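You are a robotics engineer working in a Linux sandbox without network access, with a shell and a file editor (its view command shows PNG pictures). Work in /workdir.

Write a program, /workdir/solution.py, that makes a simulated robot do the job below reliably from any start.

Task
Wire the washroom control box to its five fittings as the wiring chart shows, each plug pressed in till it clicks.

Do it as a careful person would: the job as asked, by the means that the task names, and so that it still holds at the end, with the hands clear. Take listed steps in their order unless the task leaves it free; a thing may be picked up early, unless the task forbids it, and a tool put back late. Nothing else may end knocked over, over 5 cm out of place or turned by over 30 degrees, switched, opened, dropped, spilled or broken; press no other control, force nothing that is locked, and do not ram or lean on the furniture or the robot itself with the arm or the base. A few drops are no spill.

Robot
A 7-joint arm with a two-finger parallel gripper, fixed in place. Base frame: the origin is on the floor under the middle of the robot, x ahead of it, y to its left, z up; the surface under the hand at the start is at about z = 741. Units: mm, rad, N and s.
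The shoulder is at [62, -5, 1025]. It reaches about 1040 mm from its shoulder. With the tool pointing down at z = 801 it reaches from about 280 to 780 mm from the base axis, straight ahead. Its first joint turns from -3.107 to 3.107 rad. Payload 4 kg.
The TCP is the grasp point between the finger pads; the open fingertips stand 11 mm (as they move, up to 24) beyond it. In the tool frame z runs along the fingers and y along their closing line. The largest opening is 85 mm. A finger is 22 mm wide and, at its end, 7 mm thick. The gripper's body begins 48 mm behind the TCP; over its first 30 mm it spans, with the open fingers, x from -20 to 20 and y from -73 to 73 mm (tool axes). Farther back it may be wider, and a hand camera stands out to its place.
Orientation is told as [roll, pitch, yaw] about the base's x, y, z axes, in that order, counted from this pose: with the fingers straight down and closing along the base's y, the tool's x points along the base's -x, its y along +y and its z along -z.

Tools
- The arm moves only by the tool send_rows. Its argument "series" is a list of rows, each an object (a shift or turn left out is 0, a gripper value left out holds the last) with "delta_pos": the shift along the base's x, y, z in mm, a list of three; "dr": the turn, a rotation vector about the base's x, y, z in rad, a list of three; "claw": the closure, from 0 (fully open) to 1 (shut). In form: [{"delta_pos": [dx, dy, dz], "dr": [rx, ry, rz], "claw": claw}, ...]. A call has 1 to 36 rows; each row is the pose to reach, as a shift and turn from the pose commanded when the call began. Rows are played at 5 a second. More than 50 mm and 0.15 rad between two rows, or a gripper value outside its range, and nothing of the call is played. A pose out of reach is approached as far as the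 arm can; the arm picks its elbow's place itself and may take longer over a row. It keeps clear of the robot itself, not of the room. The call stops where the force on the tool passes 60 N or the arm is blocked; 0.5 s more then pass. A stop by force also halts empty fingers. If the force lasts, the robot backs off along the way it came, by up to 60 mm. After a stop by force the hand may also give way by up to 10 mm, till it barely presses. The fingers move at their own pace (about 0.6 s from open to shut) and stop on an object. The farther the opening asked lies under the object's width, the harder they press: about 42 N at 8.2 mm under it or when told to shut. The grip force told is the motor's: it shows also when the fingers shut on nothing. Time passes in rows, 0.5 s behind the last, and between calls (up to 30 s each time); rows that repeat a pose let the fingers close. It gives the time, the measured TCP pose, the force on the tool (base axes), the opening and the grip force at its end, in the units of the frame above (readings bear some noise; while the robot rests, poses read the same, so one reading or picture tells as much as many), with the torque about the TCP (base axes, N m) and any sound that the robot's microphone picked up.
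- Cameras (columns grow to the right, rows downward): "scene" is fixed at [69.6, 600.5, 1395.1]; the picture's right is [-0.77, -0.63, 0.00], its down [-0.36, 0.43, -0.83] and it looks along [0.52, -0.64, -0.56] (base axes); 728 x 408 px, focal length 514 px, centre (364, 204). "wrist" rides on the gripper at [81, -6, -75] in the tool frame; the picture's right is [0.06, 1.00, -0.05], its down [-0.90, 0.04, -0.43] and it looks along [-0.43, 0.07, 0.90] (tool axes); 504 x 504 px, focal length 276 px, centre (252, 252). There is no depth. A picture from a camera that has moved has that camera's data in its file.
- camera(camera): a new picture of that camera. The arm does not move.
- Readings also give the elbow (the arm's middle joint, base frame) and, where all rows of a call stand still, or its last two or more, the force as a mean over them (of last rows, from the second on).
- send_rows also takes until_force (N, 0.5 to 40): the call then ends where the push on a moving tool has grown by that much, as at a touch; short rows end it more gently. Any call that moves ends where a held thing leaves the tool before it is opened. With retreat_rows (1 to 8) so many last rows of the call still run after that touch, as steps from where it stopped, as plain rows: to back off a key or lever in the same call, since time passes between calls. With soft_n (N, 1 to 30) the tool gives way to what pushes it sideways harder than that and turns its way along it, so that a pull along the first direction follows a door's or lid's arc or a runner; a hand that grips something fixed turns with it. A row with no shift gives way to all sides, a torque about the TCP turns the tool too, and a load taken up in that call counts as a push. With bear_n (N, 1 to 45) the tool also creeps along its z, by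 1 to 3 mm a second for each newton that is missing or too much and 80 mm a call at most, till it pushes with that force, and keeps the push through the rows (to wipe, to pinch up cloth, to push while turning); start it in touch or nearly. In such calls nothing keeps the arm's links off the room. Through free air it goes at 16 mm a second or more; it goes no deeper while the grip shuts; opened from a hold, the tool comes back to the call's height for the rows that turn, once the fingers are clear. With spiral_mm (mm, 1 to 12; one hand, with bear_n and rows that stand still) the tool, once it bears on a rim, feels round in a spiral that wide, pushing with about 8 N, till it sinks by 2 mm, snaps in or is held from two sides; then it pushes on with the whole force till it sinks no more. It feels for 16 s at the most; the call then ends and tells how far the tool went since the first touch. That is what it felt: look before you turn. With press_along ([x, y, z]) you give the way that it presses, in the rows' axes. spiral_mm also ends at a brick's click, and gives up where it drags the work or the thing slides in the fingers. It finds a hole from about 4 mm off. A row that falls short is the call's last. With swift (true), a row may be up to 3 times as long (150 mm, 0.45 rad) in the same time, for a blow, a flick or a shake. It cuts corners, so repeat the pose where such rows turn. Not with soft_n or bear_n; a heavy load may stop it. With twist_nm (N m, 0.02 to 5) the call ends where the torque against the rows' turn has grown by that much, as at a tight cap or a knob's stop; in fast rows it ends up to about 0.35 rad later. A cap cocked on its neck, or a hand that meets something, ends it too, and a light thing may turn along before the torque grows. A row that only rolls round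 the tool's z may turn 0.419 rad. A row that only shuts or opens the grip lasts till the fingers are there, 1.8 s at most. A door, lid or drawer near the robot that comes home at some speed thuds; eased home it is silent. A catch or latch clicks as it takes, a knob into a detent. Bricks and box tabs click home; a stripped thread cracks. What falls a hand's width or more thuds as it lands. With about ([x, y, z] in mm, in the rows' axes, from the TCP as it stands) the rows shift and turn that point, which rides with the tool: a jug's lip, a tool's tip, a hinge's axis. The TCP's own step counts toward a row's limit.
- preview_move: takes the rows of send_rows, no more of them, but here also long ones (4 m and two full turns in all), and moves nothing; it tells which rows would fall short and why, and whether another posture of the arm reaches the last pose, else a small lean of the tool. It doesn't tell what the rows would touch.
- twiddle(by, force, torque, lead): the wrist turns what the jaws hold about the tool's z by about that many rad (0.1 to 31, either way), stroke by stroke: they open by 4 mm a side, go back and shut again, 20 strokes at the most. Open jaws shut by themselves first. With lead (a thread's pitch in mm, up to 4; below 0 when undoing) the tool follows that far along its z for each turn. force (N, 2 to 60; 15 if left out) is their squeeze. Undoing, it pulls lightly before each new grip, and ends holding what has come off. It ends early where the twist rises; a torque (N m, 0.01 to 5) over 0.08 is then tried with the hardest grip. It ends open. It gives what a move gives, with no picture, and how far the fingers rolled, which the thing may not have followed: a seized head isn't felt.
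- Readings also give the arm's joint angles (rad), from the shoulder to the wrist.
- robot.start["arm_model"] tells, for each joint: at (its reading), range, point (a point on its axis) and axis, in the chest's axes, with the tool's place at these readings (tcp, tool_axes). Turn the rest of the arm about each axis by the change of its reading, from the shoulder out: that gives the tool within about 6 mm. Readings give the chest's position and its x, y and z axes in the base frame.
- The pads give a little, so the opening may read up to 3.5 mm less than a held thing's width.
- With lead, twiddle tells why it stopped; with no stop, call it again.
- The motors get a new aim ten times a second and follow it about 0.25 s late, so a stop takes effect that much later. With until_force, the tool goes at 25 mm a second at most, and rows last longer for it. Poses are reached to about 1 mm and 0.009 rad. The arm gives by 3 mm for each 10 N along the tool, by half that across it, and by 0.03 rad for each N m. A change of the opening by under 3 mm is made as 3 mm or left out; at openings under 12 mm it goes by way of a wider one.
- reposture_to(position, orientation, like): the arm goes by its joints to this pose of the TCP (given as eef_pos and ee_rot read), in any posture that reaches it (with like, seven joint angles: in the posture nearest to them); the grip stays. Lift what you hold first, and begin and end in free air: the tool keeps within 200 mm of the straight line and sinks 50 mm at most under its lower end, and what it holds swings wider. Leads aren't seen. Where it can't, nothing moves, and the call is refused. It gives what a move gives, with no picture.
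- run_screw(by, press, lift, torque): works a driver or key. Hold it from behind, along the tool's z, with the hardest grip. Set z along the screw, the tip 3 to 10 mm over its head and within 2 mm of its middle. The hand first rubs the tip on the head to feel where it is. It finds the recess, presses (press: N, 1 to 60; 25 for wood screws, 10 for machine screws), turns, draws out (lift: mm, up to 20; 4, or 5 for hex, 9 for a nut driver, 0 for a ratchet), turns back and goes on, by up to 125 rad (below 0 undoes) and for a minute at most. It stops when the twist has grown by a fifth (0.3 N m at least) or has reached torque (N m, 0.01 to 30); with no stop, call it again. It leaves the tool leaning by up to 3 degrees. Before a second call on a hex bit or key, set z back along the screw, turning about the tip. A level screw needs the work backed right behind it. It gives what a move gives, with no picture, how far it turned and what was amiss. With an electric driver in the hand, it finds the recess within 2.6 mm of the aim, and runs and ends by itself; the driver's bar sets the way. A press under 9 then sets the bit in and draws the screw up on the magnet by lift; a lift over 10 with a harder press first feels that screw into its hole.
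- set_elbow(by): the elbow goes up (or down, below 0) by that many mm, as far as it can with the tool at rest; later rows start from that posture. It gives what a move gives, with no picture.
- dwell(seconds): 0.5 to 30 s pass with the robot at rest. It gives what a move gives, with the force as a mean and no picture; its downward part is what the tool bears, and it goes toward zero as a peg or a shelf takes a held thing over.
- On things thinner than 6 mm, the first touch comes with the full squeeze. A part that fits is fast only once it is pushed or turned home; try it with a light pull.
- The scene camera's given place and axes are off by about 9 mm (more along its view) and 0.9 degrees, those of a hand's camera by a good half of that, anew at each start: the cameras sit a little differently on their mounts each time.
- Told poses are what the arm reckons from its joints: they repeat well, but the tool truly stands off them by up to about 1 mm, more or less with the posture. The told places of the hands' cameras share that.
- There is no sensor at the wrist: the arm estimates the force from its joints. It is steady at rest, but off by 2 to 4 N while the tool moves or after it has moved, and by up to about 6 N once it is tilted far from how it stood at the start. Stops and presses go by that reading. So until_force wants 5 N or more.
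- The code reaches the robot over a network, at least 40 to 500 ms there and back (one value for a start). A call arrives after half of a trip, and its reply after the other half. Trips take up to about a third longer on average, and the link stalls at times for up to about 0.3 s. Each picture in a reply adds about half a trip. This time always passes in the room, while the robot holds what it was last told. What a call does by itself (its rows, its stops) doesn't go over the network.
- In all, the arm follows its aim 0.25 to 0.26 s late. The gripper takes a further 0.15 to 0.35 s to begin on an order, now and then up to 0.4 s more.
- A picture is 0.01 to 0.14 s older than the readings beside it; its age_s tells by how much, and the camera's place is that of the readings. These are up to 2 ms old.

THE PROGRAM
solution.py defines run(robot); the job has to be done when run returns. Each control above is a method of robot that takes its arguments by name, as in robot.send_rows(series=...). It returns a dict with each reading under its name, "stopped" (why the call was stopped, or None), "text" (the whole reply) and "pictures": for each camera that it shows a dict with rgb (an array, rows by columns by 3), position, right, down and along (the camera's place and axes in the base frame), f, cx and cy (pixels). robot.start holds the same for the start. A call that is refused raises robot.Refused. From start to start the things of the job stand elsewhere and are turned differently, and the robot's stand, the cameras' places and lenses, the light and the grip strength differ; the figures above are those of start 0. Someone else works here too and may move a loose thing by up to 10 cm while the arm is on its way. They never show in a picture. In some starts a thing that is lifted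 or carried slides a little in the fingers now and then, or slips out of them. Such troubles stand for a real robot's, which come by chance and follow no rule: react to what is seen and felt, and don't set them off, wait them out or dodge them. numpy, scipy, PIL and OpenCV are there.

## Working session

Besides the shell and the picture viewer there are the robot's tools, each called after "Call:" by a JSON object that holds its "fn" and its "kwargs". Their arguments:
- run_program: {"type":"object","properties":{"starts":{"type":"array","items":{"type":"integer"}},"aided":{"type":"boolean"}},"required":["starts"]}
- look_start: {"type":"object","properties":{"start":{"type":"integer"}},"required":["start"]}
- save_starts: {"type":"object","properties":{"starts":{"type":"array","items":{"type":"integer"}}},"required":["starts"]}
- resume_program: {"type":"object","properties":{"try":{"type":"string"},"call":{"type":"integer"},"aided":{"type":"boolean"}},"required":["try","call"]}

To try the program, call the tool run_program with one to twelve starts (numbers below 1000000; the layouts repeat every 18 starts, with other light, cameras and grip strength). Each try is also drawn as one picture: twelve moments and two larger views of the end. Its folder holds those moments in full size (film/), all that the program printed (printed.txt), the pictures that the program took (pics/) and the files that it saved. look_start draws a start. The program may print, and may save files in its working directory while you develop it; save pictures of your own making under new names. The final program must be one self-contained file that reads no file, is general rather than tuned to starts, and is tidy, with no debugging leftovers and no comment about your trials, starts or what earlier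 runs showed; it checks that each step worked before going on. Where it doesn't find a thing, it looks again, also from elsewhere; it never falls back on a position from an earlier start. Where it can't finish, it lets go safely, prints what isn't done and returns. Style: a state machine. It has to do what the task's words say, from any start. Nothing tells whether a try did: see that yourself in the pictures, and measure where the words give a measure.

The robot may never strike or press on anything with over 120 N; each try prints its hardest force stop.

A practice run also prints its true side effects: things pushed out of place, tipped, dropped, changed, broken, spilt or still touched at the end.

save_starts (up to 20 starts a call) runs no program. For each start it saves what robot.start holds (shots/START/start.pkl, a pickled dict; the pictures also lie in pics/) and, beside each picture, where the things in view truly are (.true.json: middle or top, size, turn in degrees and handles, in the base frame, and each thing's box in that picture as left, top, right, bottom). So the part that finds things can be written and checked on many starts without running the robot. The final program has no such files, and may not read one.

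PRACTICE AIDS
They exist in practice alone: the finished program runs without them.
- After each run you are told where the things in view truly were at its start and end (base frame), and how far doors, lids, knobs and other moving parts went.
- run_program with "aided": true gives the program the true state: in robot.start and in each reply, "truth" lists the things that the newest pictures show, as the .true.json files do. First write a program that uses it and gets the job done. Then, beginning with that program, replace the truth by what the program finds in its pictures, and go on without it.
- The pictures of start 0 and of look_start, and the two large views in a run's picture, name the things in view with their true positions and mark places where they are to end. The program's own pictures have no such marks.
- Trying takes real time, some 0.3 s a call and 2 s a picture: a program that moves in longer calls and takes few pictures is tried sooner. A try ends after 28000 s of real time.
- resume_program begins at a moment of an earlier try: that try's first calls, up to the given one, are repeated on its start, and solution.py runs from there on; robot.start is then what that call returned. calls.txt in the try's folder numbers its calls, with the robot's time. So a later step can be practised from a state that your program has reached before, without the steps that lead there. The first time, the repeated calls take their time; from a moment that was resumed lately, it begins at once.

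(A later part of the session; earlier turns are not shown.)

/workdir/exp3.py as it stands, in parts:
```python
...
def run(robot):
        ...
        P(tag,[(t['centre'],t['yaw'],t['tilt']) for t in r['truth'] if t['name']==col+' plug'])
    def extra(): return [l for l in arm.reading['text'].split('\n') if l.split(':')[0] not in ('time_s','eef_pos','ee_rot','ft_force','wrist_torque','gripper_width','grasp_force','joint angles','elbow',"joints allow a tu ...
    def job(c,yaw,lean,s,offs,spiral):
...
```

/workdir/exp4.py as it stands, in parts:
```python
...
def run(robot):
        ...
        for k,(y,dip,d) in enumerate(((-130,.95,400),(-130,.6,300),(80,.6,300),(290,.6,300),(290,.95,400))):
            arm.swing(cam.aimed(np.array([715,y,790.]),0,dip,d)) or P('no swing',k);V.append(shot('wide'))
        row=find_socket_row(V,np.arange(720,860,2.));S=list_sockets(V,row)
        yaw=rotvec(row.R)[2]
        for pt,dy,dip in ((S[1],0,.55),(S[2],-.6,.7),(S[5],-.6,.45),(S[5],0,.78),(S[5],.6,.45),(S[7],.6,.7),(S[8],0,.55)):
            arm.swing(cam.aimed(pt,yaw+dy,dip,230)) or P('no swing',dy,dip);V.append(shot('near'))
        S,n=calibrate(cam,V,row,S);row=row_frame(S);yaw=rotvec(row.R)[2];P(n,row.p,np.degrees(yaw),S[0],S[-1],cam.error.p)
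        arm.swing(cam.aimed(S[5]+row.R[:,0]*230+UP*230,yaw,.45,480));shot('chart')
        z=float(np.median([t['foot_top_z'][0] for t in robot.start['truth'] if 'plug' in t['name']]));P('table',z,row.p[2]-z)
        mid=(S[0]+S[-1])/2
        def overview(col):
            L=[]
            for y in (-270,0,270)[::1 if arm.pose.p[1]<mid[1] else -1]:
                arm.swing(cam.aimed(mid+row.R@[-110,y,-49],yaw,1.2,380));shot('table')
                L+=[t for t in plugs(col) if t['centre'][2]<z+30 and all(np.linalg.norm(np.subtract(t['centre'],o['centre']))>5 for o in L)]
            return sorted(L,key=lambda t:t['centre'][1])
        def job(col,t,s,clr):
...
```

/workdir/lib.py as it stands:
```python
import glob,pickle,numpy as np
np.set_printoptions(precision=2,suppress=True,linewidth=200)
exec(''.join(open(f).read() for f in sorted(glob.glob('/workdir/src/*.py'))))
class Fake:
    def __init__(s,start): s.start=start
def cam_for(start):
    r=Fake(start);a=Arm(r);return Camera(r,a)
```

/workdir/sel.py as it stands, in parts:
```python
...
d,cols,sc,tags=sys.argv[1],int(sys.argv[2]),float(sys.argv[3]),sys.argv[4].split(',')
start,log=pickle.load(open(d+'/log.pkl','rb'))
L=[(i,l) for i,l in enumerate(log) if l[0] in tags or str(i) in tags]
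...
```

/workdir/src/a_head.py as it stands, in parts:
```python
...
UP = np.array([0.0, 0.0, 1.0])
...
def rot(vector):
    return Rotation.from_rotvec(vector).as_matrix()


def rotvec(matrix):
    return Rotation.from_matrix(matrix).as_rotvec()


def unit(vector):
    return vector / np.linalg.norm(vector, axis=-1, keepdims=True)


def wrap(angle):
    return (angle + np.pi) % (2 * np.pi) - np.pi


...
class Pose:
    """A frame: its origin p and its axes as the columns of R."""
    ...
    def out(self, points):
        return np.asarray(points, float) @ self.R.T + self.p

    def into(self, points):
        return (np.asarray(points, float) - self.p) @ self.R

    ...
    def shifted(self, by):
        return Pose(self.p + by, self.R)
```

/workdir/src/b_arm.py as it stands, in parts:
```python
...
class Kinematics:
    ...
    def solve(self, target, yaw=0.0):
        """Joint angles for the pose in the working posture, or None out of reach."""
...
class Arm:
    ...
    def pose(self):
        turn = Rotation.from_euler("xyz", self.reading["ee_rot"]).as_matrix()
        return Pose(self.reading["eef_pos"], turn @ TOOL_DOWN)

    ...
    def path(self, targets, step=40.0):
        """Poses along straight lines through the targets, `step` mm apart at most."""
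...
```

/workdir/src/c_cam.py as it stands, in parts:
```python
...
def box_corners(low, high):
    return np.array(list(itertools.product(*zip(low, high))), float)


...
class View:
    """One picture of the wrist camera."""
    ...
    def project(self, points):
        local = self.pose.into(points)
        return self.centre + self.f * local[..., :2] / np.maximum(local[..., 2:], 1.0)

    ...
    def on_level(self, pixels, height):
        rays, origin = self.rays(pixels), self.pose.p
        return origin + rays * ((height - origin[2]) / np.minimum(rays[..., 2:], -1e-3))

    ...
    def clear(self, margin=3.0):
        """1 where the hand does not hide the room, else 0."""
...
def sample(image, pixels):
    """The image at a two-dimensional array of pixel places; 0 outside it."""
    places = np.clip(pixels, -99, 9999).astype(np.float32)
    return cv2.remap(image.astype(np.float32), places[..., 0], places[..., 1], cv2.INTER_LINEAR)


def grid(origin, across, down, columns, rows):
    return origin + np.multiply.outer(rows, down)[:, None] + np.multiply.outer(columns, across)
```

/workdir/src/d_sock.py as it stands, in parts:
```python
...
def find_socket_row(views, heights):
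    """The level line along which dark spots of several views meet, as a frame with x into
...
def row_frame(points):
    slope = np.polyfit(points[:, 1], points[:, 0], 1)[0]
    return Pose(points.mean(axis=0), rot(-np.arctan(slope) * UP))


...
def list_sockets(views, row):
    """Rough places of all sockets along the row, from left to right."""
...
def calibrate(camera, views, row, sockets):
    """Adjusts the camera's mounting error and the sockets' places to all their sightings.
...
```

View /workdir/v/a.png

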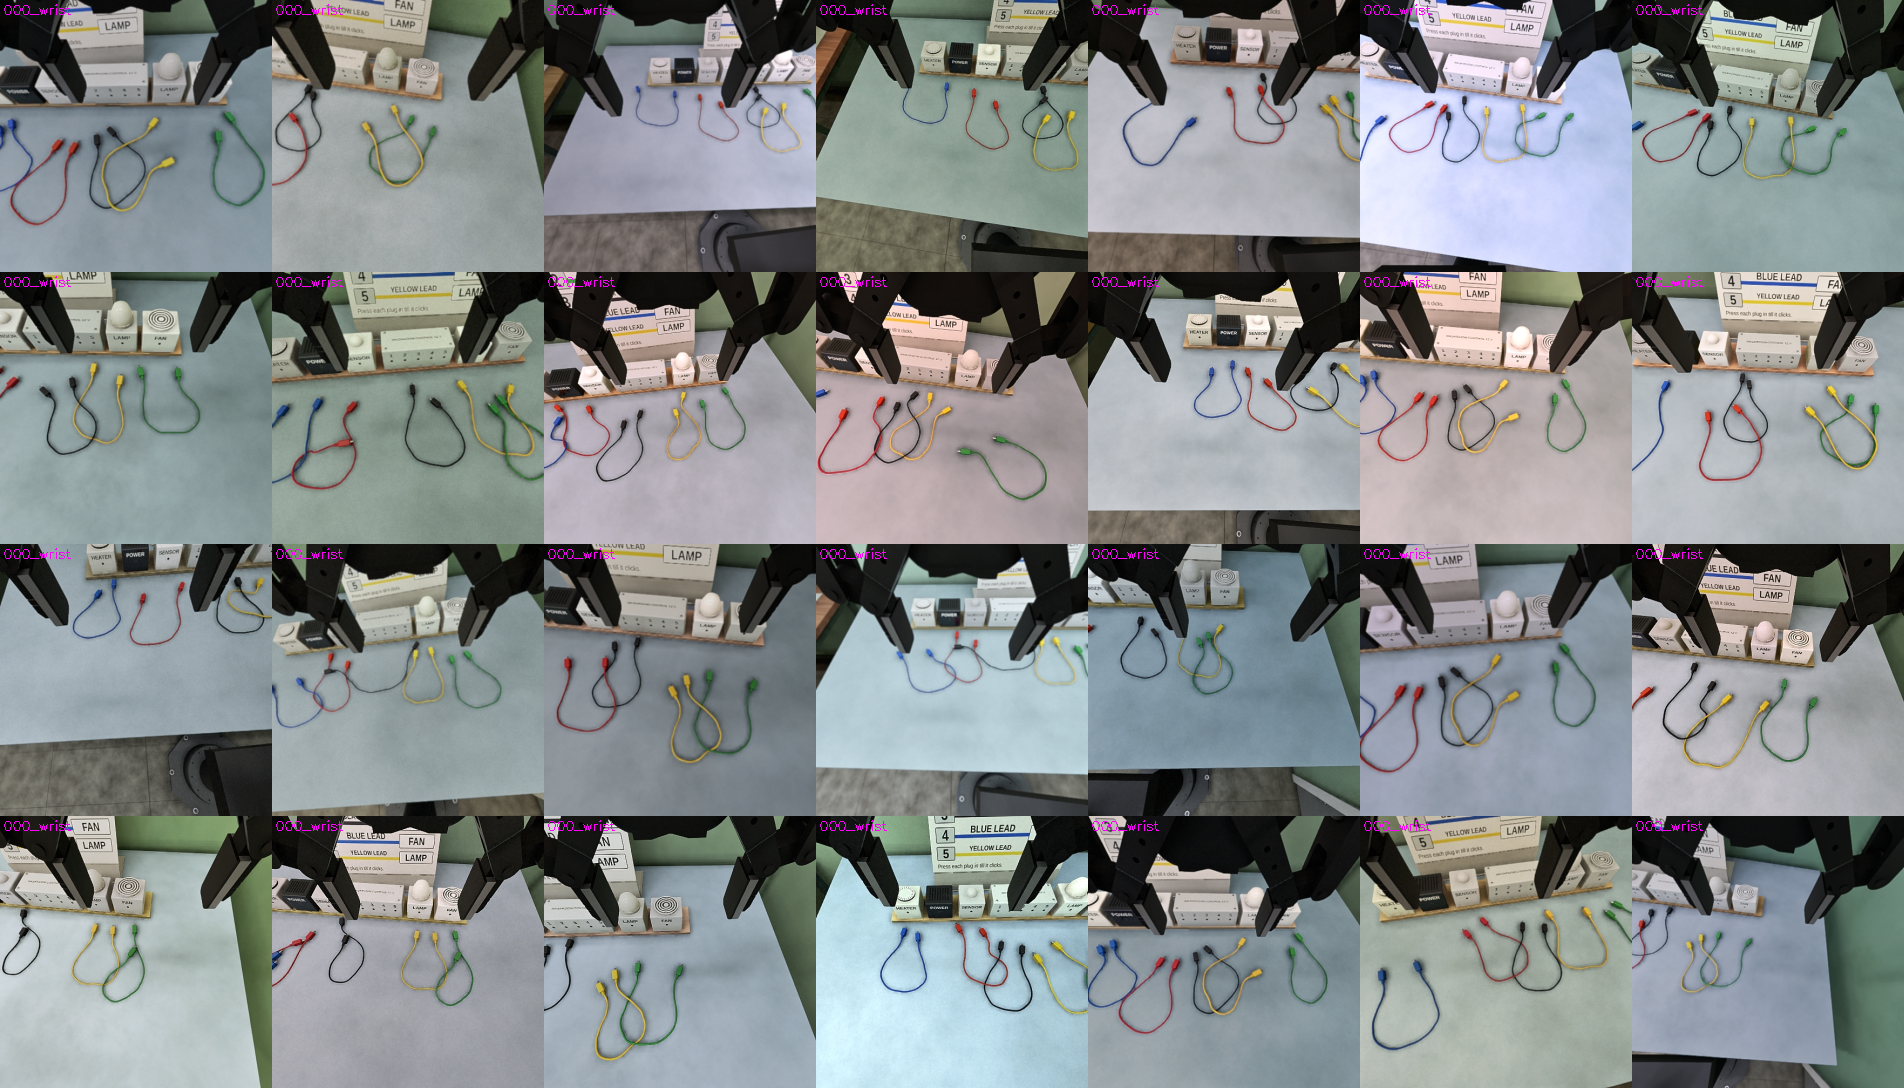

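```bash
cd /workdir && cat >> lib.py <<'EOF'
import os
def load(d):
    """views of an experiment log, with calibration cached"""
    start,log=pickle.load(open(d+'/log.pkl','rb'));cam=cam_for(start)
    V=[View(cam,p,r['gripper_width']) for t,p,r in log]
    for v,(t,p,r) in zip(V,log): v.tag=t;v.truth=r.get('truth')
    if not os.path.exists(d+'/cal.pkl'):
        W=[v for v in V if v.tag=='wide'];row=find_socket_row(W,np.arange(720,860,2.));S=list_sockets(W,row)
        S,n=calibrate(cam,[v for v in V if v.tag in('wide','near')],row,S)
        pickle.dump((S,cam.error.p,cam.error.R),open(d+'/cal.pkl','wb'))
    S,p,R=pickle.load(open(d+'/cal.pkl','rb'));cam.error=Pose(p,R)
    z=float(np.median([t['foot_top_z'][0] for t in start['truth'] if 'plug' in t['name']])) if 'truth' in start else S[0,2]-48
    return cam,V,S,z
def tile(ims,cols,name='v/a.png'):
    h=max(i.shape[0] for i in ims);w=max(i.shape[1] for i in ims)
    ims=[cv2.copyMakeBorder(i,0,h-i.shape[0],0,w-i.shape[1],0) for i in ims]
    while len(ims)%cols: ims.append(ims[0]*0)
    cv2.imwrite(name,np.vstack([np.hstack(ims[j:j+cols]) for j in range(0,len(ims),cols)]))
def crop(v,p,mm=40,size=300,pts=(),text='',img=None):
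    c=v.project(p);s=size/(2*mm*v.f/v.pose.into(p)[2])
    M=np.array([[-s,0,size/2+s*c[0]],[0,-s,size/2+s*c[1]]])
    im=cv2.warpAffine(v.rgb[...,::-1].copy() if img is None else img,M,(size,size),flags=cv2.INTER_CUBIC)
    for P,col in pts:
        for q in v.project(np.reshape(P,(-1,3)))@M[:,:2].T+M[:,2]: cv2.circle(im,(int(round(q[0])),int(round(q[1]))),1,col,-1)
    for i,t in enumerate(text.split('\n')): cv2.putText(im,t,(3,12+13*i),0,.4,(255,0,255),1)
    return im
EOF
cat > t8.py <<'EOF'
from lib import *
ims=[]
for d in ('runs/008_start2','runs/008_start5','runs/008_start11'):
    cam,V,S,z=load(d)
    for tag in ('steep','pre'):
        L=[v for v in V if v.tag==tag]
        for v,col in zip(L,np.repeat(['yellow','blue','red','black','green'],2)):
            T=[t for t in v.truth if t['name']==col+' plug']
            t=min(T,key=lambda t:np.linalg.norm(v.project(t['centre'])-252))
            if tag=='pre': print(d[-2:],col,t['size'],t['tilt'],round(t['centre'][2]-z,1),[k for k in t if k not in('name','centre','size','tilt','yaw','box','foot_top_z')])
            if col in('black','yellow','green') : ims.append(crop(v,np.array(t['centre']),36,310,text=f"{tag} {t['tilt']}"))
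tile(ims[:24],6)
EOF
python3 t8.py
```

```text
t2 yellow [14.0, 14.0, 45.0] 90 7.0 []
t2 yellow [14.0, 14.0, 45.0] 90 7.0 []
t2 blue [14.0, 14.0, 45.0] 90 7.0 []
t2 blue [14.0, 14.0, 45.0] 86 11.0 []
t2 red [14.0, 14.0, 45.0] 90 7.0 []
t2 red [14.0, 14.0, 45.0] 90 7.0 []
t2 black [14.0, 14.0, 45.0] 90 7.0 []
t2 black [14.0, 14.0, 45.0] 89 7.0 []
t2 green [14.0, 14.0, 45.0] 90 7.0 []
t2 green [14.0, 14.0, 45.0] 90 7.0 []
t5 yellow [14.0, 14.0, 46.0] 90 8.0 []
t5 yellow [14.0, 14.0, 46.0] 90 8.0 []
t5 blue [14.0, 14.0, 46.0] 90 8.0 []
t5 blue [14.0, 14.0, 46.0] 86 9.0 []
t5 red [14.0, 14.0, 46.0] 90 8.0 []
t5 red [14.0, 14.0, 46.0] 88 8.0 []
t5 black [14.0, 14.0, 46.0] 89 8.0 []
t5 black [14.0, 14.0, 46.0] 90 8.0 []
t5 green [14.0, 14.0, 46.0] 90 8.0 []
t5 green [14.0, 14.0, 46.0] 77 13.0 []
11 yellow [14.0, 14.0, 46.0] 90 7.0 []
11 yellow [14.0, 14.0, 46.0] 90 7.0 []
11 blue [14.0, 14.0, 46.0] 90 7.0 []
11 blue [14.0, 14.0, 46.0] 87 8.0 []
11 red [14.0, 14.0, 46.0] 90 7.0 []
11 red [14.0, 14.0, 46.0] 90 7.0 []
11 black [14.0, 14.0, 46.0] 90 7.0 []
11 black [14.0, 14.0, 46.0] 90 7.0 []
11 green [14.0, 14.0, 46.0] 88 8.0 []
11 green [14.0, 14.0, 46.0] 90 7.0 []
```

View /workdir/v/a.png

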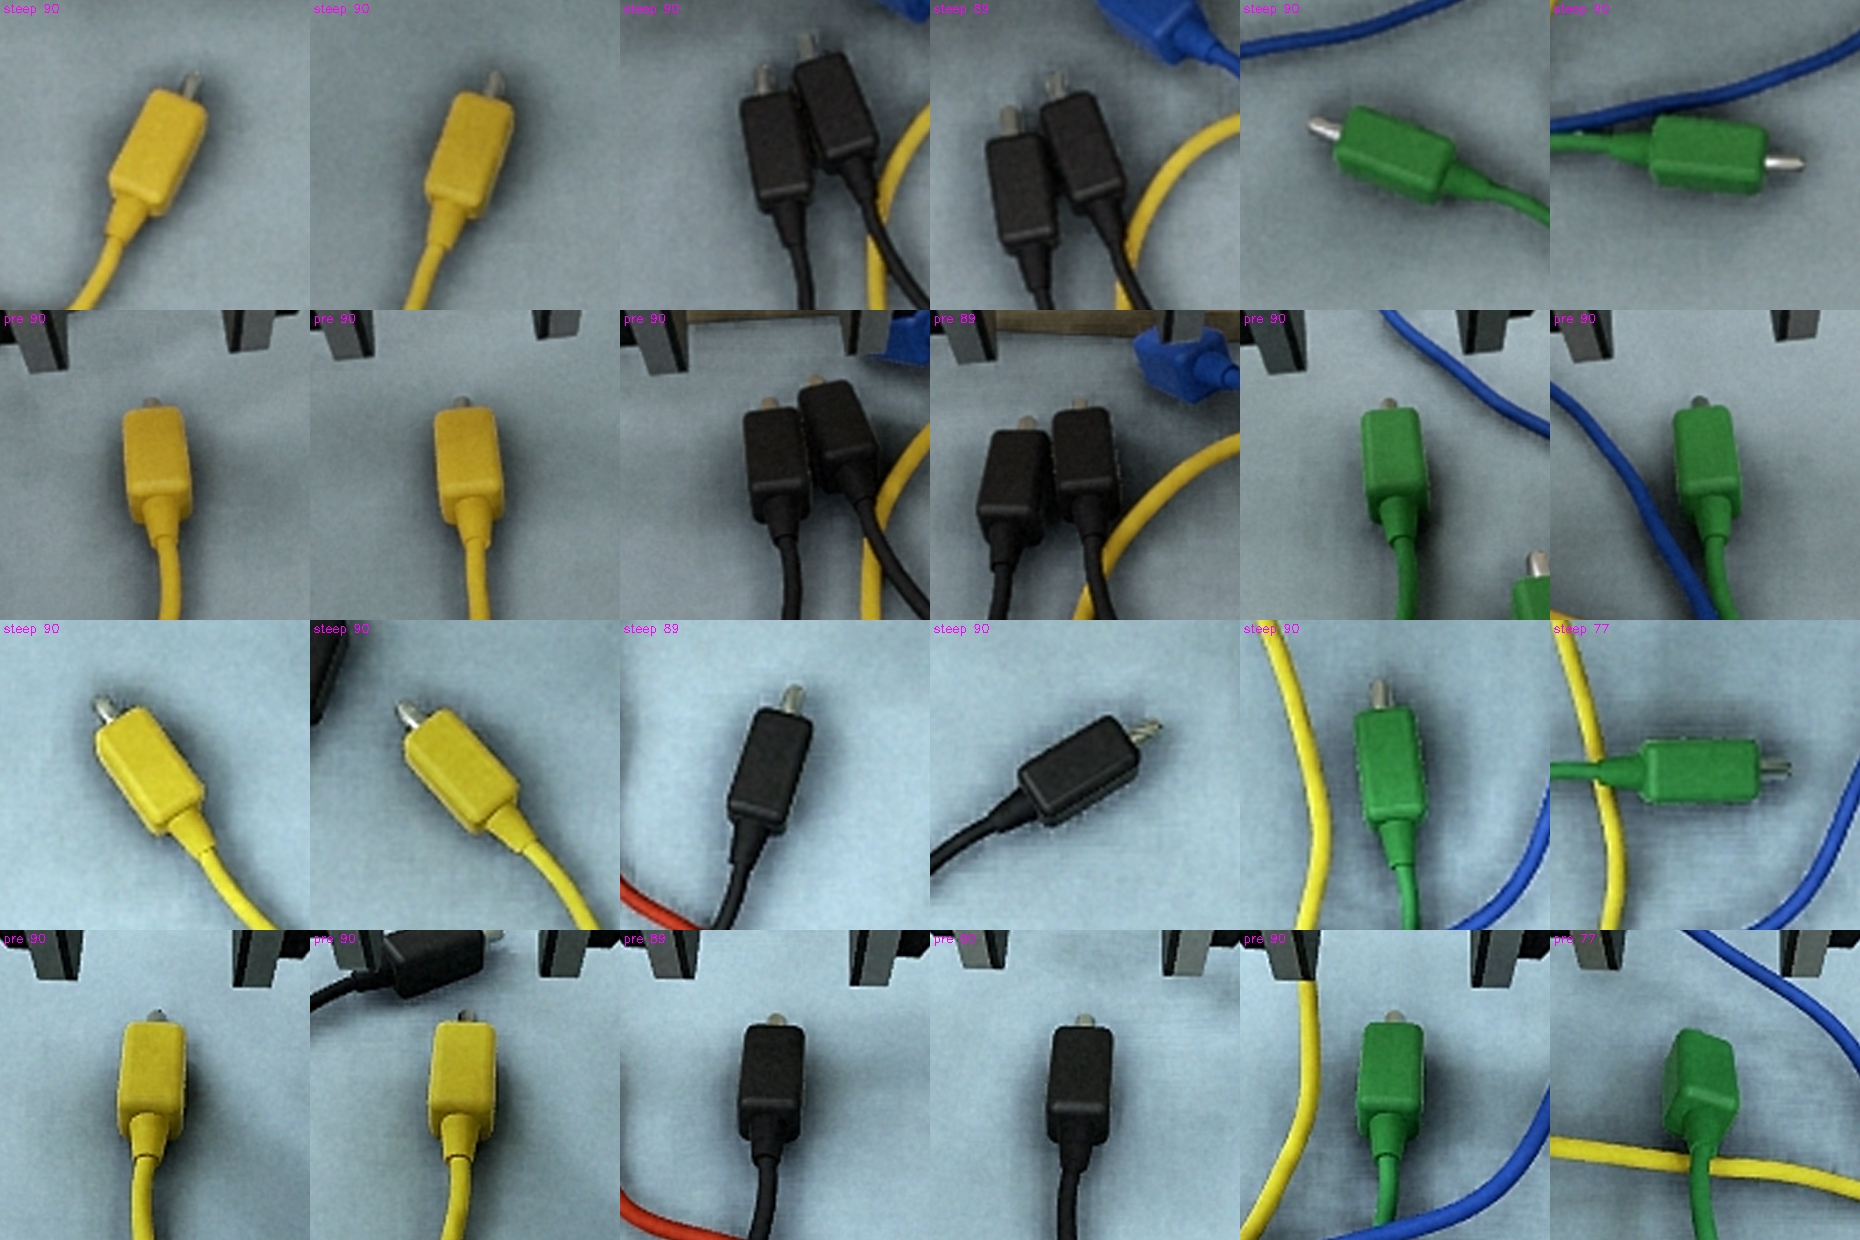

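```bash
cd /workdir && cat > src/f_plug.py <<'EOF'

# ---------------------------------------------------------------- leads and plugs

HUES = {"red": 0, "yellow": 47, "green": 120, "blue": 220}
COLOURS = (*HUES, "black")


def colour_strengths(tint):
    """For each lead colour, how clearly (0 to 1) each pixel has it. `tint` is the picture
    divided by the colour of its pale ground."""
    hue, saturation, value = cv2.split(cv2.cvtColor(tint.astype(np.float32), cv2.COLOR_RGB2HSV))
    vivid = np.clip((saturation * value / np.maximum(value, 0.45) - 0.1) / 0.42, 0, 1)
    strengths = {colour: vivid * np.clip((30 - np.abs((hue - centre + 180) % 360 - 180)) / 14, 0, 1)
                 for colour, centre in HUES.items()}
    strengths["black"] = np.clip((0.76 - value) / 0.44, 0, 1) * np.clip(2.2 - 3 * vivid, 0, 1)
    return strengths


class Scene(View):
    """A view in which the leads are told from the table. `bench` is the frame on the
    table under the sockets."""

    def __init__(self, view, bench):
        vars(self).update(vars(view))
        self.open = self.clear(2.0)
        pixels = np.stack(np.meshgrid(*map(np.arange, self.open.shape[::-1])), axis=-1)
        ahead = bench.into(self.on_level(pixels, bench.p[2]))[..., 0]
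        table = (ahead < -20) & (ahead > -420) & (self.open > 0)
        rgb = cv2.GaussianBlur(self.rgb.astype(np.float32), (0, 0), 0.5) + 1
        usual = np.median(rgb[table if table.sum() > 500 else self.open > 0], axis=0)
        low, high = (rgb / usual).min(axis=2), (rgb / usual).max(axis=2)
        bare = (table & (low > 0.6) & (low > 0.82 * high)).astype(np.float32)[..., None]
        ground = ((cv2.blur(rgb * bare, (61, 61)) + 0.01 * usual)
                  / (cv2.blur(bare, (61, 61))[..., None] + 0.01))
        self.strength = colour_strengths(rgb / ground)
        self.anything = np.max(list(self.strength.values()), axis=0)

    def read(self, image, points):
        """The image's values where it shows these points."""
        pixels = self.project(points)
        return ndimage.map_coordinates(image, [pixels[..., 1], pixels[..., 0]], np.float32, order=1)

    def shows(self, points):
        return self.read(self.open, points) > 0.99


class Plug:
    """A plug: x runs from its middle toward its pin. Its measures are in half widths."""

    BODY, PIN, ROUNDING = np.array([1.82, 1.0, 1.0]), 3.2, 0.3

    def __init__(self, colour, pose, half=7.4):
        self.colour, self.pose, self.half = colour, pose, half

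    def at(self, pose):
        return Plug(self.colour, pose, self.half)

    @property
    def yaw(self):
        return np.arctan2(self.pose.R[1, 0], self.pose.R[0, 0])

    @property
    def slope(self):
        return np.arcsin(self.pose.R[2, 0])

    def hides(self, points, eye, margin=0.0):
        """Which of the points the body stands in front of or behind, seen from `eye`."""
        eye = self.pose.into(eye)
        rays = self.pose.into(points) - eye + 1e-9
        ends = [(side * (self.BODY * self.half + margin) - eye) / rays for side in (1, -1)]
        return np.minimum(*ends).max(axis=-1) < np.maximum(*ends).min(axis=-1)

    def outline(self, eye):
        """Points along the contour of body and boot as seen from `eye`, and their normals."""
        local = self.pose.into(eye) / self.half
        corners = box_corners(self.ROUNDING - self.BODY, self.BODY - self.ROUNDING)
        side = unit(np.cross([1.0, 1e-6, 0.0], local))
        rays = corners - local
        flat = rays @ np.transpose([side, np.cross(unit(local), side)]) / (rays @ unit(local))[:, None]
        ring = corners[cv2.convexHull((1000 * flat).astype(np.float32), returnPoints=False)[:, 0]]
        points, normals = [], []
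        for a, b in zip(ring, np.roll(ring, 1, axis=0)):
            normal = np.cross(b - a, unit(a - local))
            count = int(round(3.5 * np.linalg.norm(normal)))
            normal = unit(normal) * np.sign(normal @ a)
            for share in (np.arange(count) + 0.5) / max(count, 1):
                point = a + share * (b - a) + self.ROUNDING * normal
                if abs(point @ side) > (0.6 if point[0] < 0 else 0.35):
                    points.append(point)
                    normals.append(normal)
        body = len(points)
        for x, sign in itertools.product(np.linspace(-2.1, -3.1, 5), (1, -1)):
            points.append(np.array([x, 0, 0]) + sign * side * (0.76 + 0.12 * x))
            normals.append(sign * side)
        points, normals = self.pose.out(np.array(points) * self.half), normals @ self.pose.R.T
        keep = (np.arange(len(points)) < body) | ~self.hides(points, eye)
        return points[keep], normals[keep]

    def likeness(self, scene, shifts=np.zeros((1, 3))):
        """How well (up to 1) the scene shows the plug here, for each of the shifts."""
        points, normals = self.outline(scene.pose.p)
        spine = self.pose.out(np.outer(np.linspace(-3.6, 1.4, 16), [self.half, 0, 0]))
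        inside = np.vstack([points - 1.7 * normals, spine]) + shifts[:, None]
        outside = points + 2.2 * normals + shifts[:, None]
        own = scene.strength[self.colour]
        filled = (0.6 * scene.read(own, inside) + 0.4 * scene.read(scene.anything, inside))
        return ((filled * scene.shows(inside)).mean(axis=1)
                - 0.6 * (scene.read(own, outside) * scene.shows(outside)).mean(axis=1))

    def overlaps(self, other):
        return np.all(np.abs(self.pose.into(other.pose.p)[:2]) < np.array([3.0, 1.5]) * self.half)

    def fitted(self, scenes, spread, reach=4.0):
        """The plug moved onto its edges in the scenes. `spread` tells how far it may be off:
        along its axes (mm), about them (rad) and in its half width (mm)."""
        plug, change = self, np.zeros(7)
        for span in np.geomspace(reach, 1.2, 7):
            steps = np.arange(-span - 2, span + 2.01, 0.25)
            slopes, gaps, weights = [], [], []
            for scene in scenes:
                points, normals = plug.outline(scene.pose.p)
                lines = points[:, None] + normals[:, None] * steps[:, None]
                profile = scene.read(scene.strength[self.colour], lines)
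                drop = np.maximum(profile[:, :-6] - profile[:, 6:], 0)
                peak = steps[3:-3][np.argmax(drop / (1 + (steps[3:-3] / span) ** 2), axis=1)]
                near = drop ** 2 * (np.abs(steps[3:-3] - peak[:, None]) < 1.3) + 1e-9
                arms = points - plug.pose.p
                slopes.append(np.c_[normals @ self.pose.R, np.cross(arms, normals) @ self.pose.R,
                                    np.sum(arms * normals, axis=1) / plug.half])
                gaps.append(near @ steps[3:-3] / near.sum(axis=1))
                seen = scene.shows(points + normals * (gaps[-1][:, None] + 0.5))
                grain = 0.15 + 0.3 * np.linalg.norm(plug.pose.p - scene.pose.p) / scene.f
                weights.append(seen * np.clip(4 * drop.max(axis=1) - 0.4, 0, 1) / grain ** 2)
            slopes, gaps, weights = np.vstack(slopes), np.concatenate(gaps), np.concatenate(weights)
            prior, step = 1 / np.square(spread), np.zeros(7)
            for scale in (span, span / 2, span / 3):
                weighted = slopes.T * weights / (1 + ((gaps - slopes @ step) / scale) ** 2) ** 2
                step = np.linalg.solve(weighted @ slopes + np.diag(prior),
                                       weighted @ gaps - prior * change)
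            change += step
            plug = Plug(self.colour, self.pose @ Pose(change[:3], rot(change[3:6])),
                        self.half + change[6])
        return plug


LYING = (4, 4, 0.01, 1e-3, 1e-3, 0.2, 0.05)
ANYHOW = (4, 4, 4, 0.25, 0.2, 0.2, 0.3)


def spot_plugs(scene, colour, bench, half, around=None):
    """The plugs of a colour that the scene shows on the table, as (likeness, plug) pairs
    with the best first."""
    own = (scene.strength[colour] > 0.5).astype(np.uint8)
    bridge = int(7 * scene.f / (scene.pose.p[2] - bench.p[2])) | 1
    whole = cv2.morphologyEx(own, cv2.MORPH_CLOSE, np.ones((bridge, bridge), np.uint8))
    depth = cv2.distanceTransform(whole & (scene.anything > 0.3) & scene.open, cv2.DIST_L2, 5)
    pixels = np.argwhere((depth > 1.9) & (depth == ndimage.maximum_filter(depth, 5)))
    places = scene.on_level(pixels[:, ::-1], bench.p[2] + half)
    radii = depth[tuple(pixels.T)] * scene.pose.into(places)[:, 2] / scene.f
    ahead = bench.into(places)[:, 0]
    likely = (radii > 4.5) & (radii < 22) & (ahead < -12) & (ahead > -450)
    if around is not None:
        likely &= np.linalg.norm(places - around, axis=1) < 45
    seeds, found = [], []
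    for place, radius in sorted(zip(places[likely], radii[likely]), key=lambda seed: -seed[1]):
        if len(seeds) < 14 and all(np.linalg.norm(place - other) > 9 for other, _ in seeds):
            seeds.append((place, radius))
    for place, radius in seeds:
        steps = np.arange(-radius, radius + 1, 2.0)
        shifts = grid(np.zeros(3), [1, 0, 0], [0, 1, 0], steps, steps).reshape(-1, 3)
        for yaw in np.arange(24) * np.pi / 12:
            plug = Plug(colour, Pose(place, rot(yaw * UP)), half)
            scores = plug.likeness(scene, shifts)
            found.append((scores.max(), plug.at(plug.pose.shifted(shifts[scores.argmax()]))))
    found = [plug.fitted([scene], LYING, 2.5) for _, plug in distinct(found, 0.5)]
    return distinct([(plug.likeness(scene)[0], plug) for plug in found], 0.55)


def distinct(found, least):
    """The best of each group of overlapping (likeness, plug) pairs."""
    kept = []
    for score, plug in sorted(found, key=lambda pair: -pair[0]):
        if score > least and not any(plug.overlaps(other) or other.overlaps(plug) for _, other in kept):
            kept.append((score, plug))
    return kept
EOF
cat > t9.py <<'EOF'
from lib import *
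import time,sys
ims=[];E=[];FP=[];MISS=[]
for d in ('runs/008_start2','runs/008_start5','runs/008_start11'):
    cam,V,S,z=load(d);row=row_frame(S);bench=Pose([*row.p[:2],z],row.R)
    t0=time.time()
    for i,v in enumerate(V):
        if v.tag!='table' or i%2: continue
        sc=Scene(v,bench)
        for col in COLOURS:
            F=spot_plugs(sc,col,bench,7.4)
            T=[t for t in v.truth if t['name']==col+' plug'];used=set()
            for s,p in F:
                t=min(T,key=lambda t:np.linalg.norm(v.project(t['centre'])-v.project(p.pose.p))) if T else None
                if t is None or np.linalg.norm(v.project(t['centre'])-v.project(p.pose.p))>7: FP.append(s);ims.append(crop(v,p.pose.p,50,200,[(p.outline(v.pose.p)[0],(255,255,255))],f'FP {col} {s:.2f}'))
                else:
                    used.add(id(t));e=np.degrees(wrap(p.yaw-np.radians(t['yaw']+90)));E.append([s,*(p.pose.p-t['centre'])[:2],e])
                    if abs(e)>15 or s<.7: ims.append(crop(v,p.pose.p,50,200,[(p.outline(v.pose.p)[0],(255,255,255))],f'{col} {s:.2f} {e:.0f}'))
            for t in T:
                if id(t) not in used and t['centre'][2]<z+30 and sc.shows(np.array(t['centre'])+box_corners([-20,-20,0],[20,20,1])).all(): ims.append(crop(v,np.array(t['centre']),50,200,[],f'MISS {col}'))
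    print(time.time()-t0)
E=np.array(E);print(len(E),np.percentile(E,[0,5,50,95,100],axis=0),np.sort(FP));print(len(ims));tile(ims[:45],9)
EOF
python3 t9.py
```

```text
6.282806396484375
7.263302803039551
6.903222322463989
215 [[  0.59  -2.79  -3.14 -97.31]
 [  0.66  -1.74  -1.59  -3.34]
 [  0.86   0.34   0.97   0.1 ]
 [  0.98   1.85   3.11   4.1 ]
 [  0.99   6.46   4.68 152.8 ]] [0.56 0.56 0.57 0.58 0.59 0.62 0.63 0.65 0.66 0.66]
37
```

View /workdir/v/a.png

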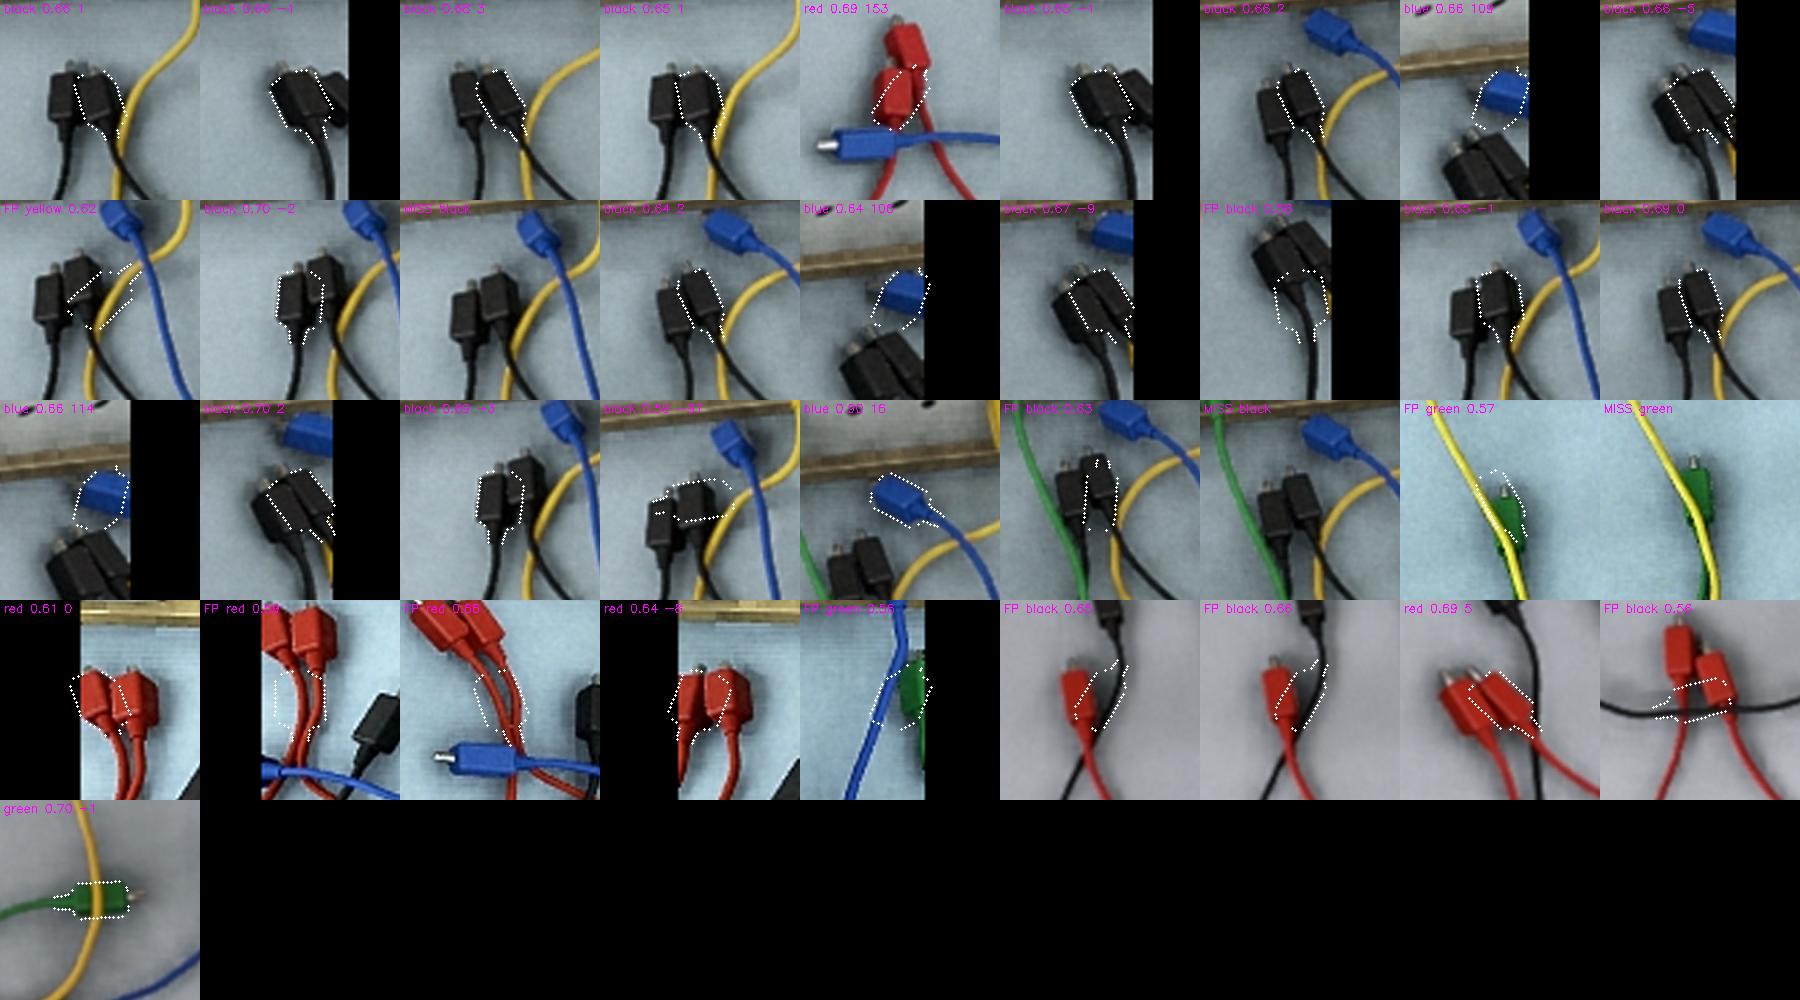

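```bash
cd /workdir && python3 - <<'EOF'
s=open('src/f_plug.py').read()
s=s.replace('''    strengths["black"] = np.clip((0.76 - value) / 0.44, 0, 1) * np.clip(2.2 - 3 * vivid, 0, 1)
    return strengths
''','''    dark = np.clip((0.72 - value) / 0.42, 0, 1)
    return dict(strengths, black=dark * np.clip(2.2 - 3 * vivid, 0, 1), any=np.maximum(vivid, dark))
''')
s=s.replace('''        self.anything = np.max(list(self.strength.values()), axis=0)
''','')
s=s.replace('''    def shows(self, points):
        return self.read(self.open, points) > 0.99
''','''    def shows(self, points):
        return self.read(self.open, points) > 0.99

    def has(self, colour, points):
        """How surely (0 to 1) the picture has the colour at these points."""
        return np.clip(2.5 * self.read(self.strength[colour], points) - 0.75, 0, 1)
''')
a=s.index('        own = scene.strength[self.colour]\n');b=s.index('    def overlaps')
s=s[:a]+'''        filled = 0.6 * scene.has(self.colour, inside) + 1.4 * scene.has("any", inside) - 1
        spilt = scene.has(self.colour, outside)
        return (np.where(scene.shows(inside), filled, 0.5).mean(axis=1)
                - 0.5 * np.where(scene.shows(outside), spilt, 0).mean(axis=1))

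'''+s[b:]
a=s.index('def spot_plugs');b=s.index('def distinct')
s=s[:a]+'''def spot_plugs(scene, colour, bench, half, around, reach):
    """What may be plugs of a colour in one scene, taken to lie flat on the table within
    `reach` of the point `around`."""
    own = (scene.strength[colour] > 0.5).astype(np.uint8)
    bridge = int(7 * scene.f / (scene.pose.p[2] - bench.p[2])) | 1
    whole = cv2.morphologyEx(own, cv2.MORPH_CLOSE, np.ones((bridge, bridge), np.uint8))
    depth = cv2.distanceTransform(whole & (scene.strength["any"] > 0.4) & scene.open, cv2.DIST_L2, 5)
    pixels = np.argwhere((depth > 1.9) & (depth == ndimage.maximum_filter(depth, 5)))
    places = scene.on_level(pixels[:, ::-1], bench.p[2] + half)
    radii = depth[tuple(pixels.T)] * scene.pose.into(places)[:, 2] / scene.f
    likely = ((radii > 4.0) & (radii < 24) & (bench.into(places)[:, 0] < -10)
              & (np.linalg.norm((places - around)[:, :2], axis=1) < reach))
    seeds, found = [], []
    for place, radius in sorted(zip(places[likely], radii[likely]), key=lambda seed: -seed[1]):
        if len(seeds) < 8 and all(np.linalg.norm(place - other) > 9 for other, _ in seeds):
            seeds.append((place, radius))
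    for place, radius in seeds:
        steps = np.arange(-radius - 1, radius + 2, 2.0)
        shifts = grid(np.zeros(3), [1, 0, 0], [0, 1, 0], steps, steps).reshape(-1, 3)
        for yaw in np.arange(24) * np.pi / 12:
            plug = Plug(colour, Pose(place, rot(yaw * UP)), half)
            scores = plug.likeness(scene, shifts).reshape(len(steps), -1)
            for k in np.flatnonzero(scores == ndimage.maximum_filter(scores, 7)):
                found.append((scores.flat[k], plug.at(plug.pose.shifted(shifts[k]))))
    return [plug.fitted([scene], LYING, 2.0) for _, plug in distinct(found, 0.45)]


def find_plugs(scenes, colour, bench, half, around=None):
    """The loose plugs of a colour as (likeness, plug) pairs, the best first. Each is fitted
    to the scene that it was spotted in and to the nearest other one."""
    found = []
    for scene in scenes:
        area = (scene.pose.p, 0.9 * (scene.pose.p[2] - bench.p[2])) if around is None else (around, 60)
        for plug in spot_plugs(scene, colour, bench, half, *area):
            others = [other for other in scenes if other is not scene and other.shows(plug.pose.p[None])[0]]
            pair = [scene] + sorted(others, key=lambda s: np.linalg.norm(s.pose.p - plug.pose.p))[:1]
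            ray, heights = scene.pose.p - plug.pose.p, np.arange(0, 46, 1.5)
            shifts = np.outer(heights, ray / ray[2])
            best = np.argmax(plug.likeness(pair[-1], shifts) - 0.004 * heights)
            plug = plug.at(plug.pose.shifted(shifts[best])).fitted(pair, ANYHOW, 2.5)
            found.append((np.mean([plug.likeness(s)[0] for s in pair]) - 0.003 * heights[best], plug))
    return distinct(found, 0.5)


'''+s[b:]
s=s.replace("ANYHOW = (4, 4, 4, 0.25, 0.2, 0.2, 0.3)","ANYHOW = (2, 2, 2, 0.1, 0.1, 0.1, 0.1)").replace("LYING = (4, 4, 0.01, 1e-3, 1e-3, 0.2, 0.05)","LYING = (1.5, 1.5, 0.01, 1e-3, 1e-3, 0.1, 0.05)")
open('src/f_plug.py','w').write(s)
EOF
cat > t9.py <<'EOF'
from lib import *
import time,sys
ims=[];E=[];FP=[];MISS=[]
for d in ('runs/008_start2','runs/008_start5','runs/008_start11'):
    cam,V,S,z=load(d);row=row_frame(S);bench=Pose([*row.p[:2],z],row.R)
    t0=time.time();TV=[v for v in V if v.tag=='table']
    for i in range(0,len(TV),3):
        SC=[Scene(v,bench) for v in TV[i:i+3]]
        def bv(p): return min(SC,key=lambda s:np.linalg.norm(s.pose.p-p))
        for col in COLOURS:
            F=find_plugs(SC,col,bench,7.4)
            T={tuple(t['centre']):t for v in SC for t in v.truth if t['name']==col+' plug'};T=list(T.values());used=[]
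            for s,p in F:
                t=min(T,key=lambda t:np.linalg.norm(t['centre']-p.pose.p));v=bv(p.pose.p)
                if np.linalg.norm(t['centre']-p.pose.p)>8: FP.append(s);ims.append(crop(v,p.pose.p,50,200,[(p.outline(v.pose.p)[0],(255,255,255))],f'FP {col} {s:.2f}\n{p.pose.p[2]-z:.0f}'))
                else:
                    used.append(t['centre']);e=np.degrees(wrap(p.yaw-np.radians(t['yaw']+90)));E.append([s,*(p.pose.p-t['centre']),e,np.degrees(p.slope)-t['tilt']+90,p.half])
                    if abs(e)>15 or s<.75: ims.append(crop(v,p.pose.p,50,200,[(p.outline(v.pose.p)[0],(255,255,255))],f'{col} {s:.2f} {e:.0f}'))
            for t in T:
                if all(np.linalg.norm(np.subtract(t['centre'],u))>4 for u in used) and t['centre'][2]<z+30: ims.append(crop(bv(t['centre']),np.array(t['centre']),50,200,[],f'MISS {col}'))
    print(time.time()-t0)
E=np.array(E);print(len(E),np.percentile(E,[0,5,50,95,100],axis=0),np.sort(FP));print(len(ims));tile(ims[:45],9)
EOF
python3 t9.py
```

```text
13.760194778442383
14.29120421409607
15.47603178024292
201 [[  0.7   -1.45  -1.75  -2.86  -4.69  -4.29   7.1 ]
 [  0.74  -0.88  -0.88  -1.62  -1.58  -2.22   7.21]
 [  0.97   0.27   1.03  -0.21   0.13  -0.24   7.34]
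 [  1.     1.3    2.18   1.24   1.88   4.04   7.49]
 [  1.     1.93   2.74   1.92 178.09  15.85   7.64]] [0.5]
12
```

View /workdir/v/a.png

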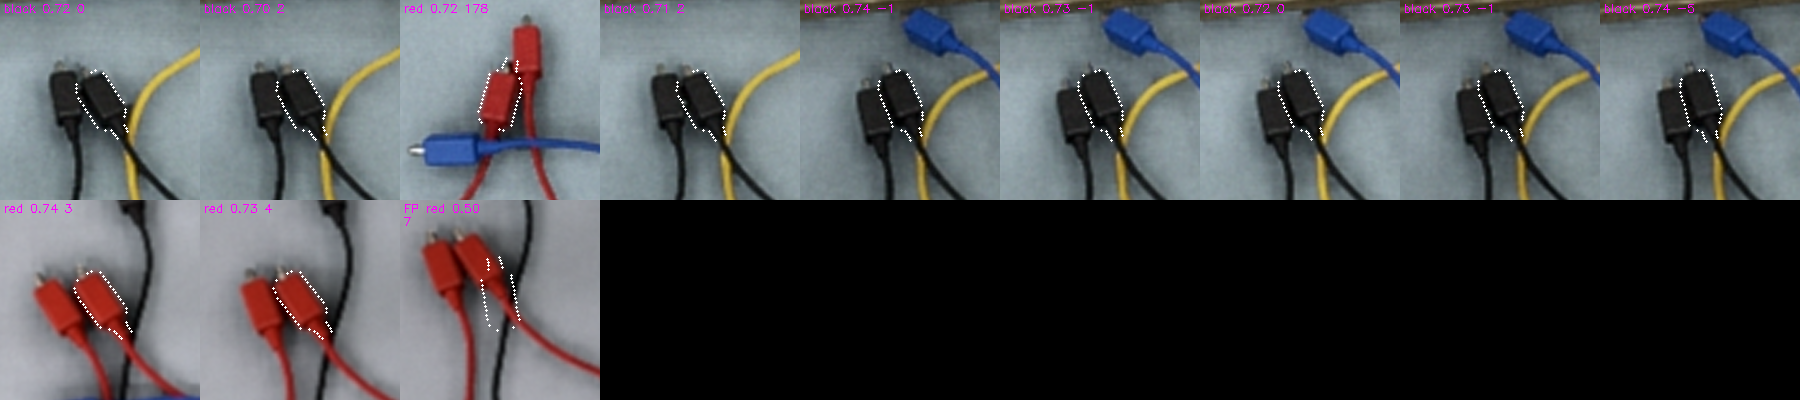

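```bash
cd /workdir && cat > t10.py <<'EOF'
from lib import *
ims=[];st=[]
for d in ('runs/008_start2','runs/008_start5','runs/008_start11'):
    cam,V,S,z=load(d);row=row_frame(S)
    v=[v for v in V if v.tag=='chart'][0];ims.append(cv2.resize(v.rgb[::-1,::-1,::-1],(620,620),interpolation=cv2.INTER_CUBIC))
    print([(t['name'],row.into(t['centre']),t['size'],t['yaw'],t.get('tilt')) for t in v.truth if 'chart' in t['name']],np.degrees(rotvec(row.R)[2]))
    N=[v for v in V if v.tag in('near','wide')];L=[]
    for s in S:
        P=grid(s,-row.R[:,1],-UP,np.arange(-46,47,.5),np.arange(-44,10,.5))
        Q=grid(s,-row.R[:,1],-UP,np.arange(-32,33,2),np.arange(-30,-5,2))
        v=max(N,key=lambda v:sample(v.clear(),v.project(Q)).mean()**8*(unit(s-v.pose.p)@row.R[:,0])/np.linalg.norm(s-v.pose.p))
        L.append(sample(v.rgb,v.project(P))[...,::-1].astype(np.uint8))
    st.append(np.hstack(L))
cv2.imwrite('v/a.png',np.vstack([np.hstack(ims)]+st))
EOF
python3 t10.py; python3 - <<'EOF'
import json,glob,numpy as np
for d in sorted(glob.glob('/workdir/shots/*'))[:33]:
    T={t['name']:t for f in glob.glob(d+'/pics/*.true.json') for t in json.load(open(f))['things']}
    c=[t for n,t in T.items() if 'chart' in n];b=[t for n,t in T.items() if 'board' in n or 'box' in n]
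    if c and b: print(d[15:],np.subtract(c[0]['centre'],b[0]['centre']),c[0]['size'],c[0]['yaw']-b[0]['yaw'],end=' | ')
EOF
```

```text
[('wiring chart', array([217.57, -53.06, 128.42]), [414.0, 158.0, 349.0], -94.0, 0)] -2.44771726876579
[] 3.7245568335206403
[('wiring chart', array([220.35,  29.12, 143.73]), [452.0, 172.0, 381.0], -92.0, 0)] -2.9080996192195476
```

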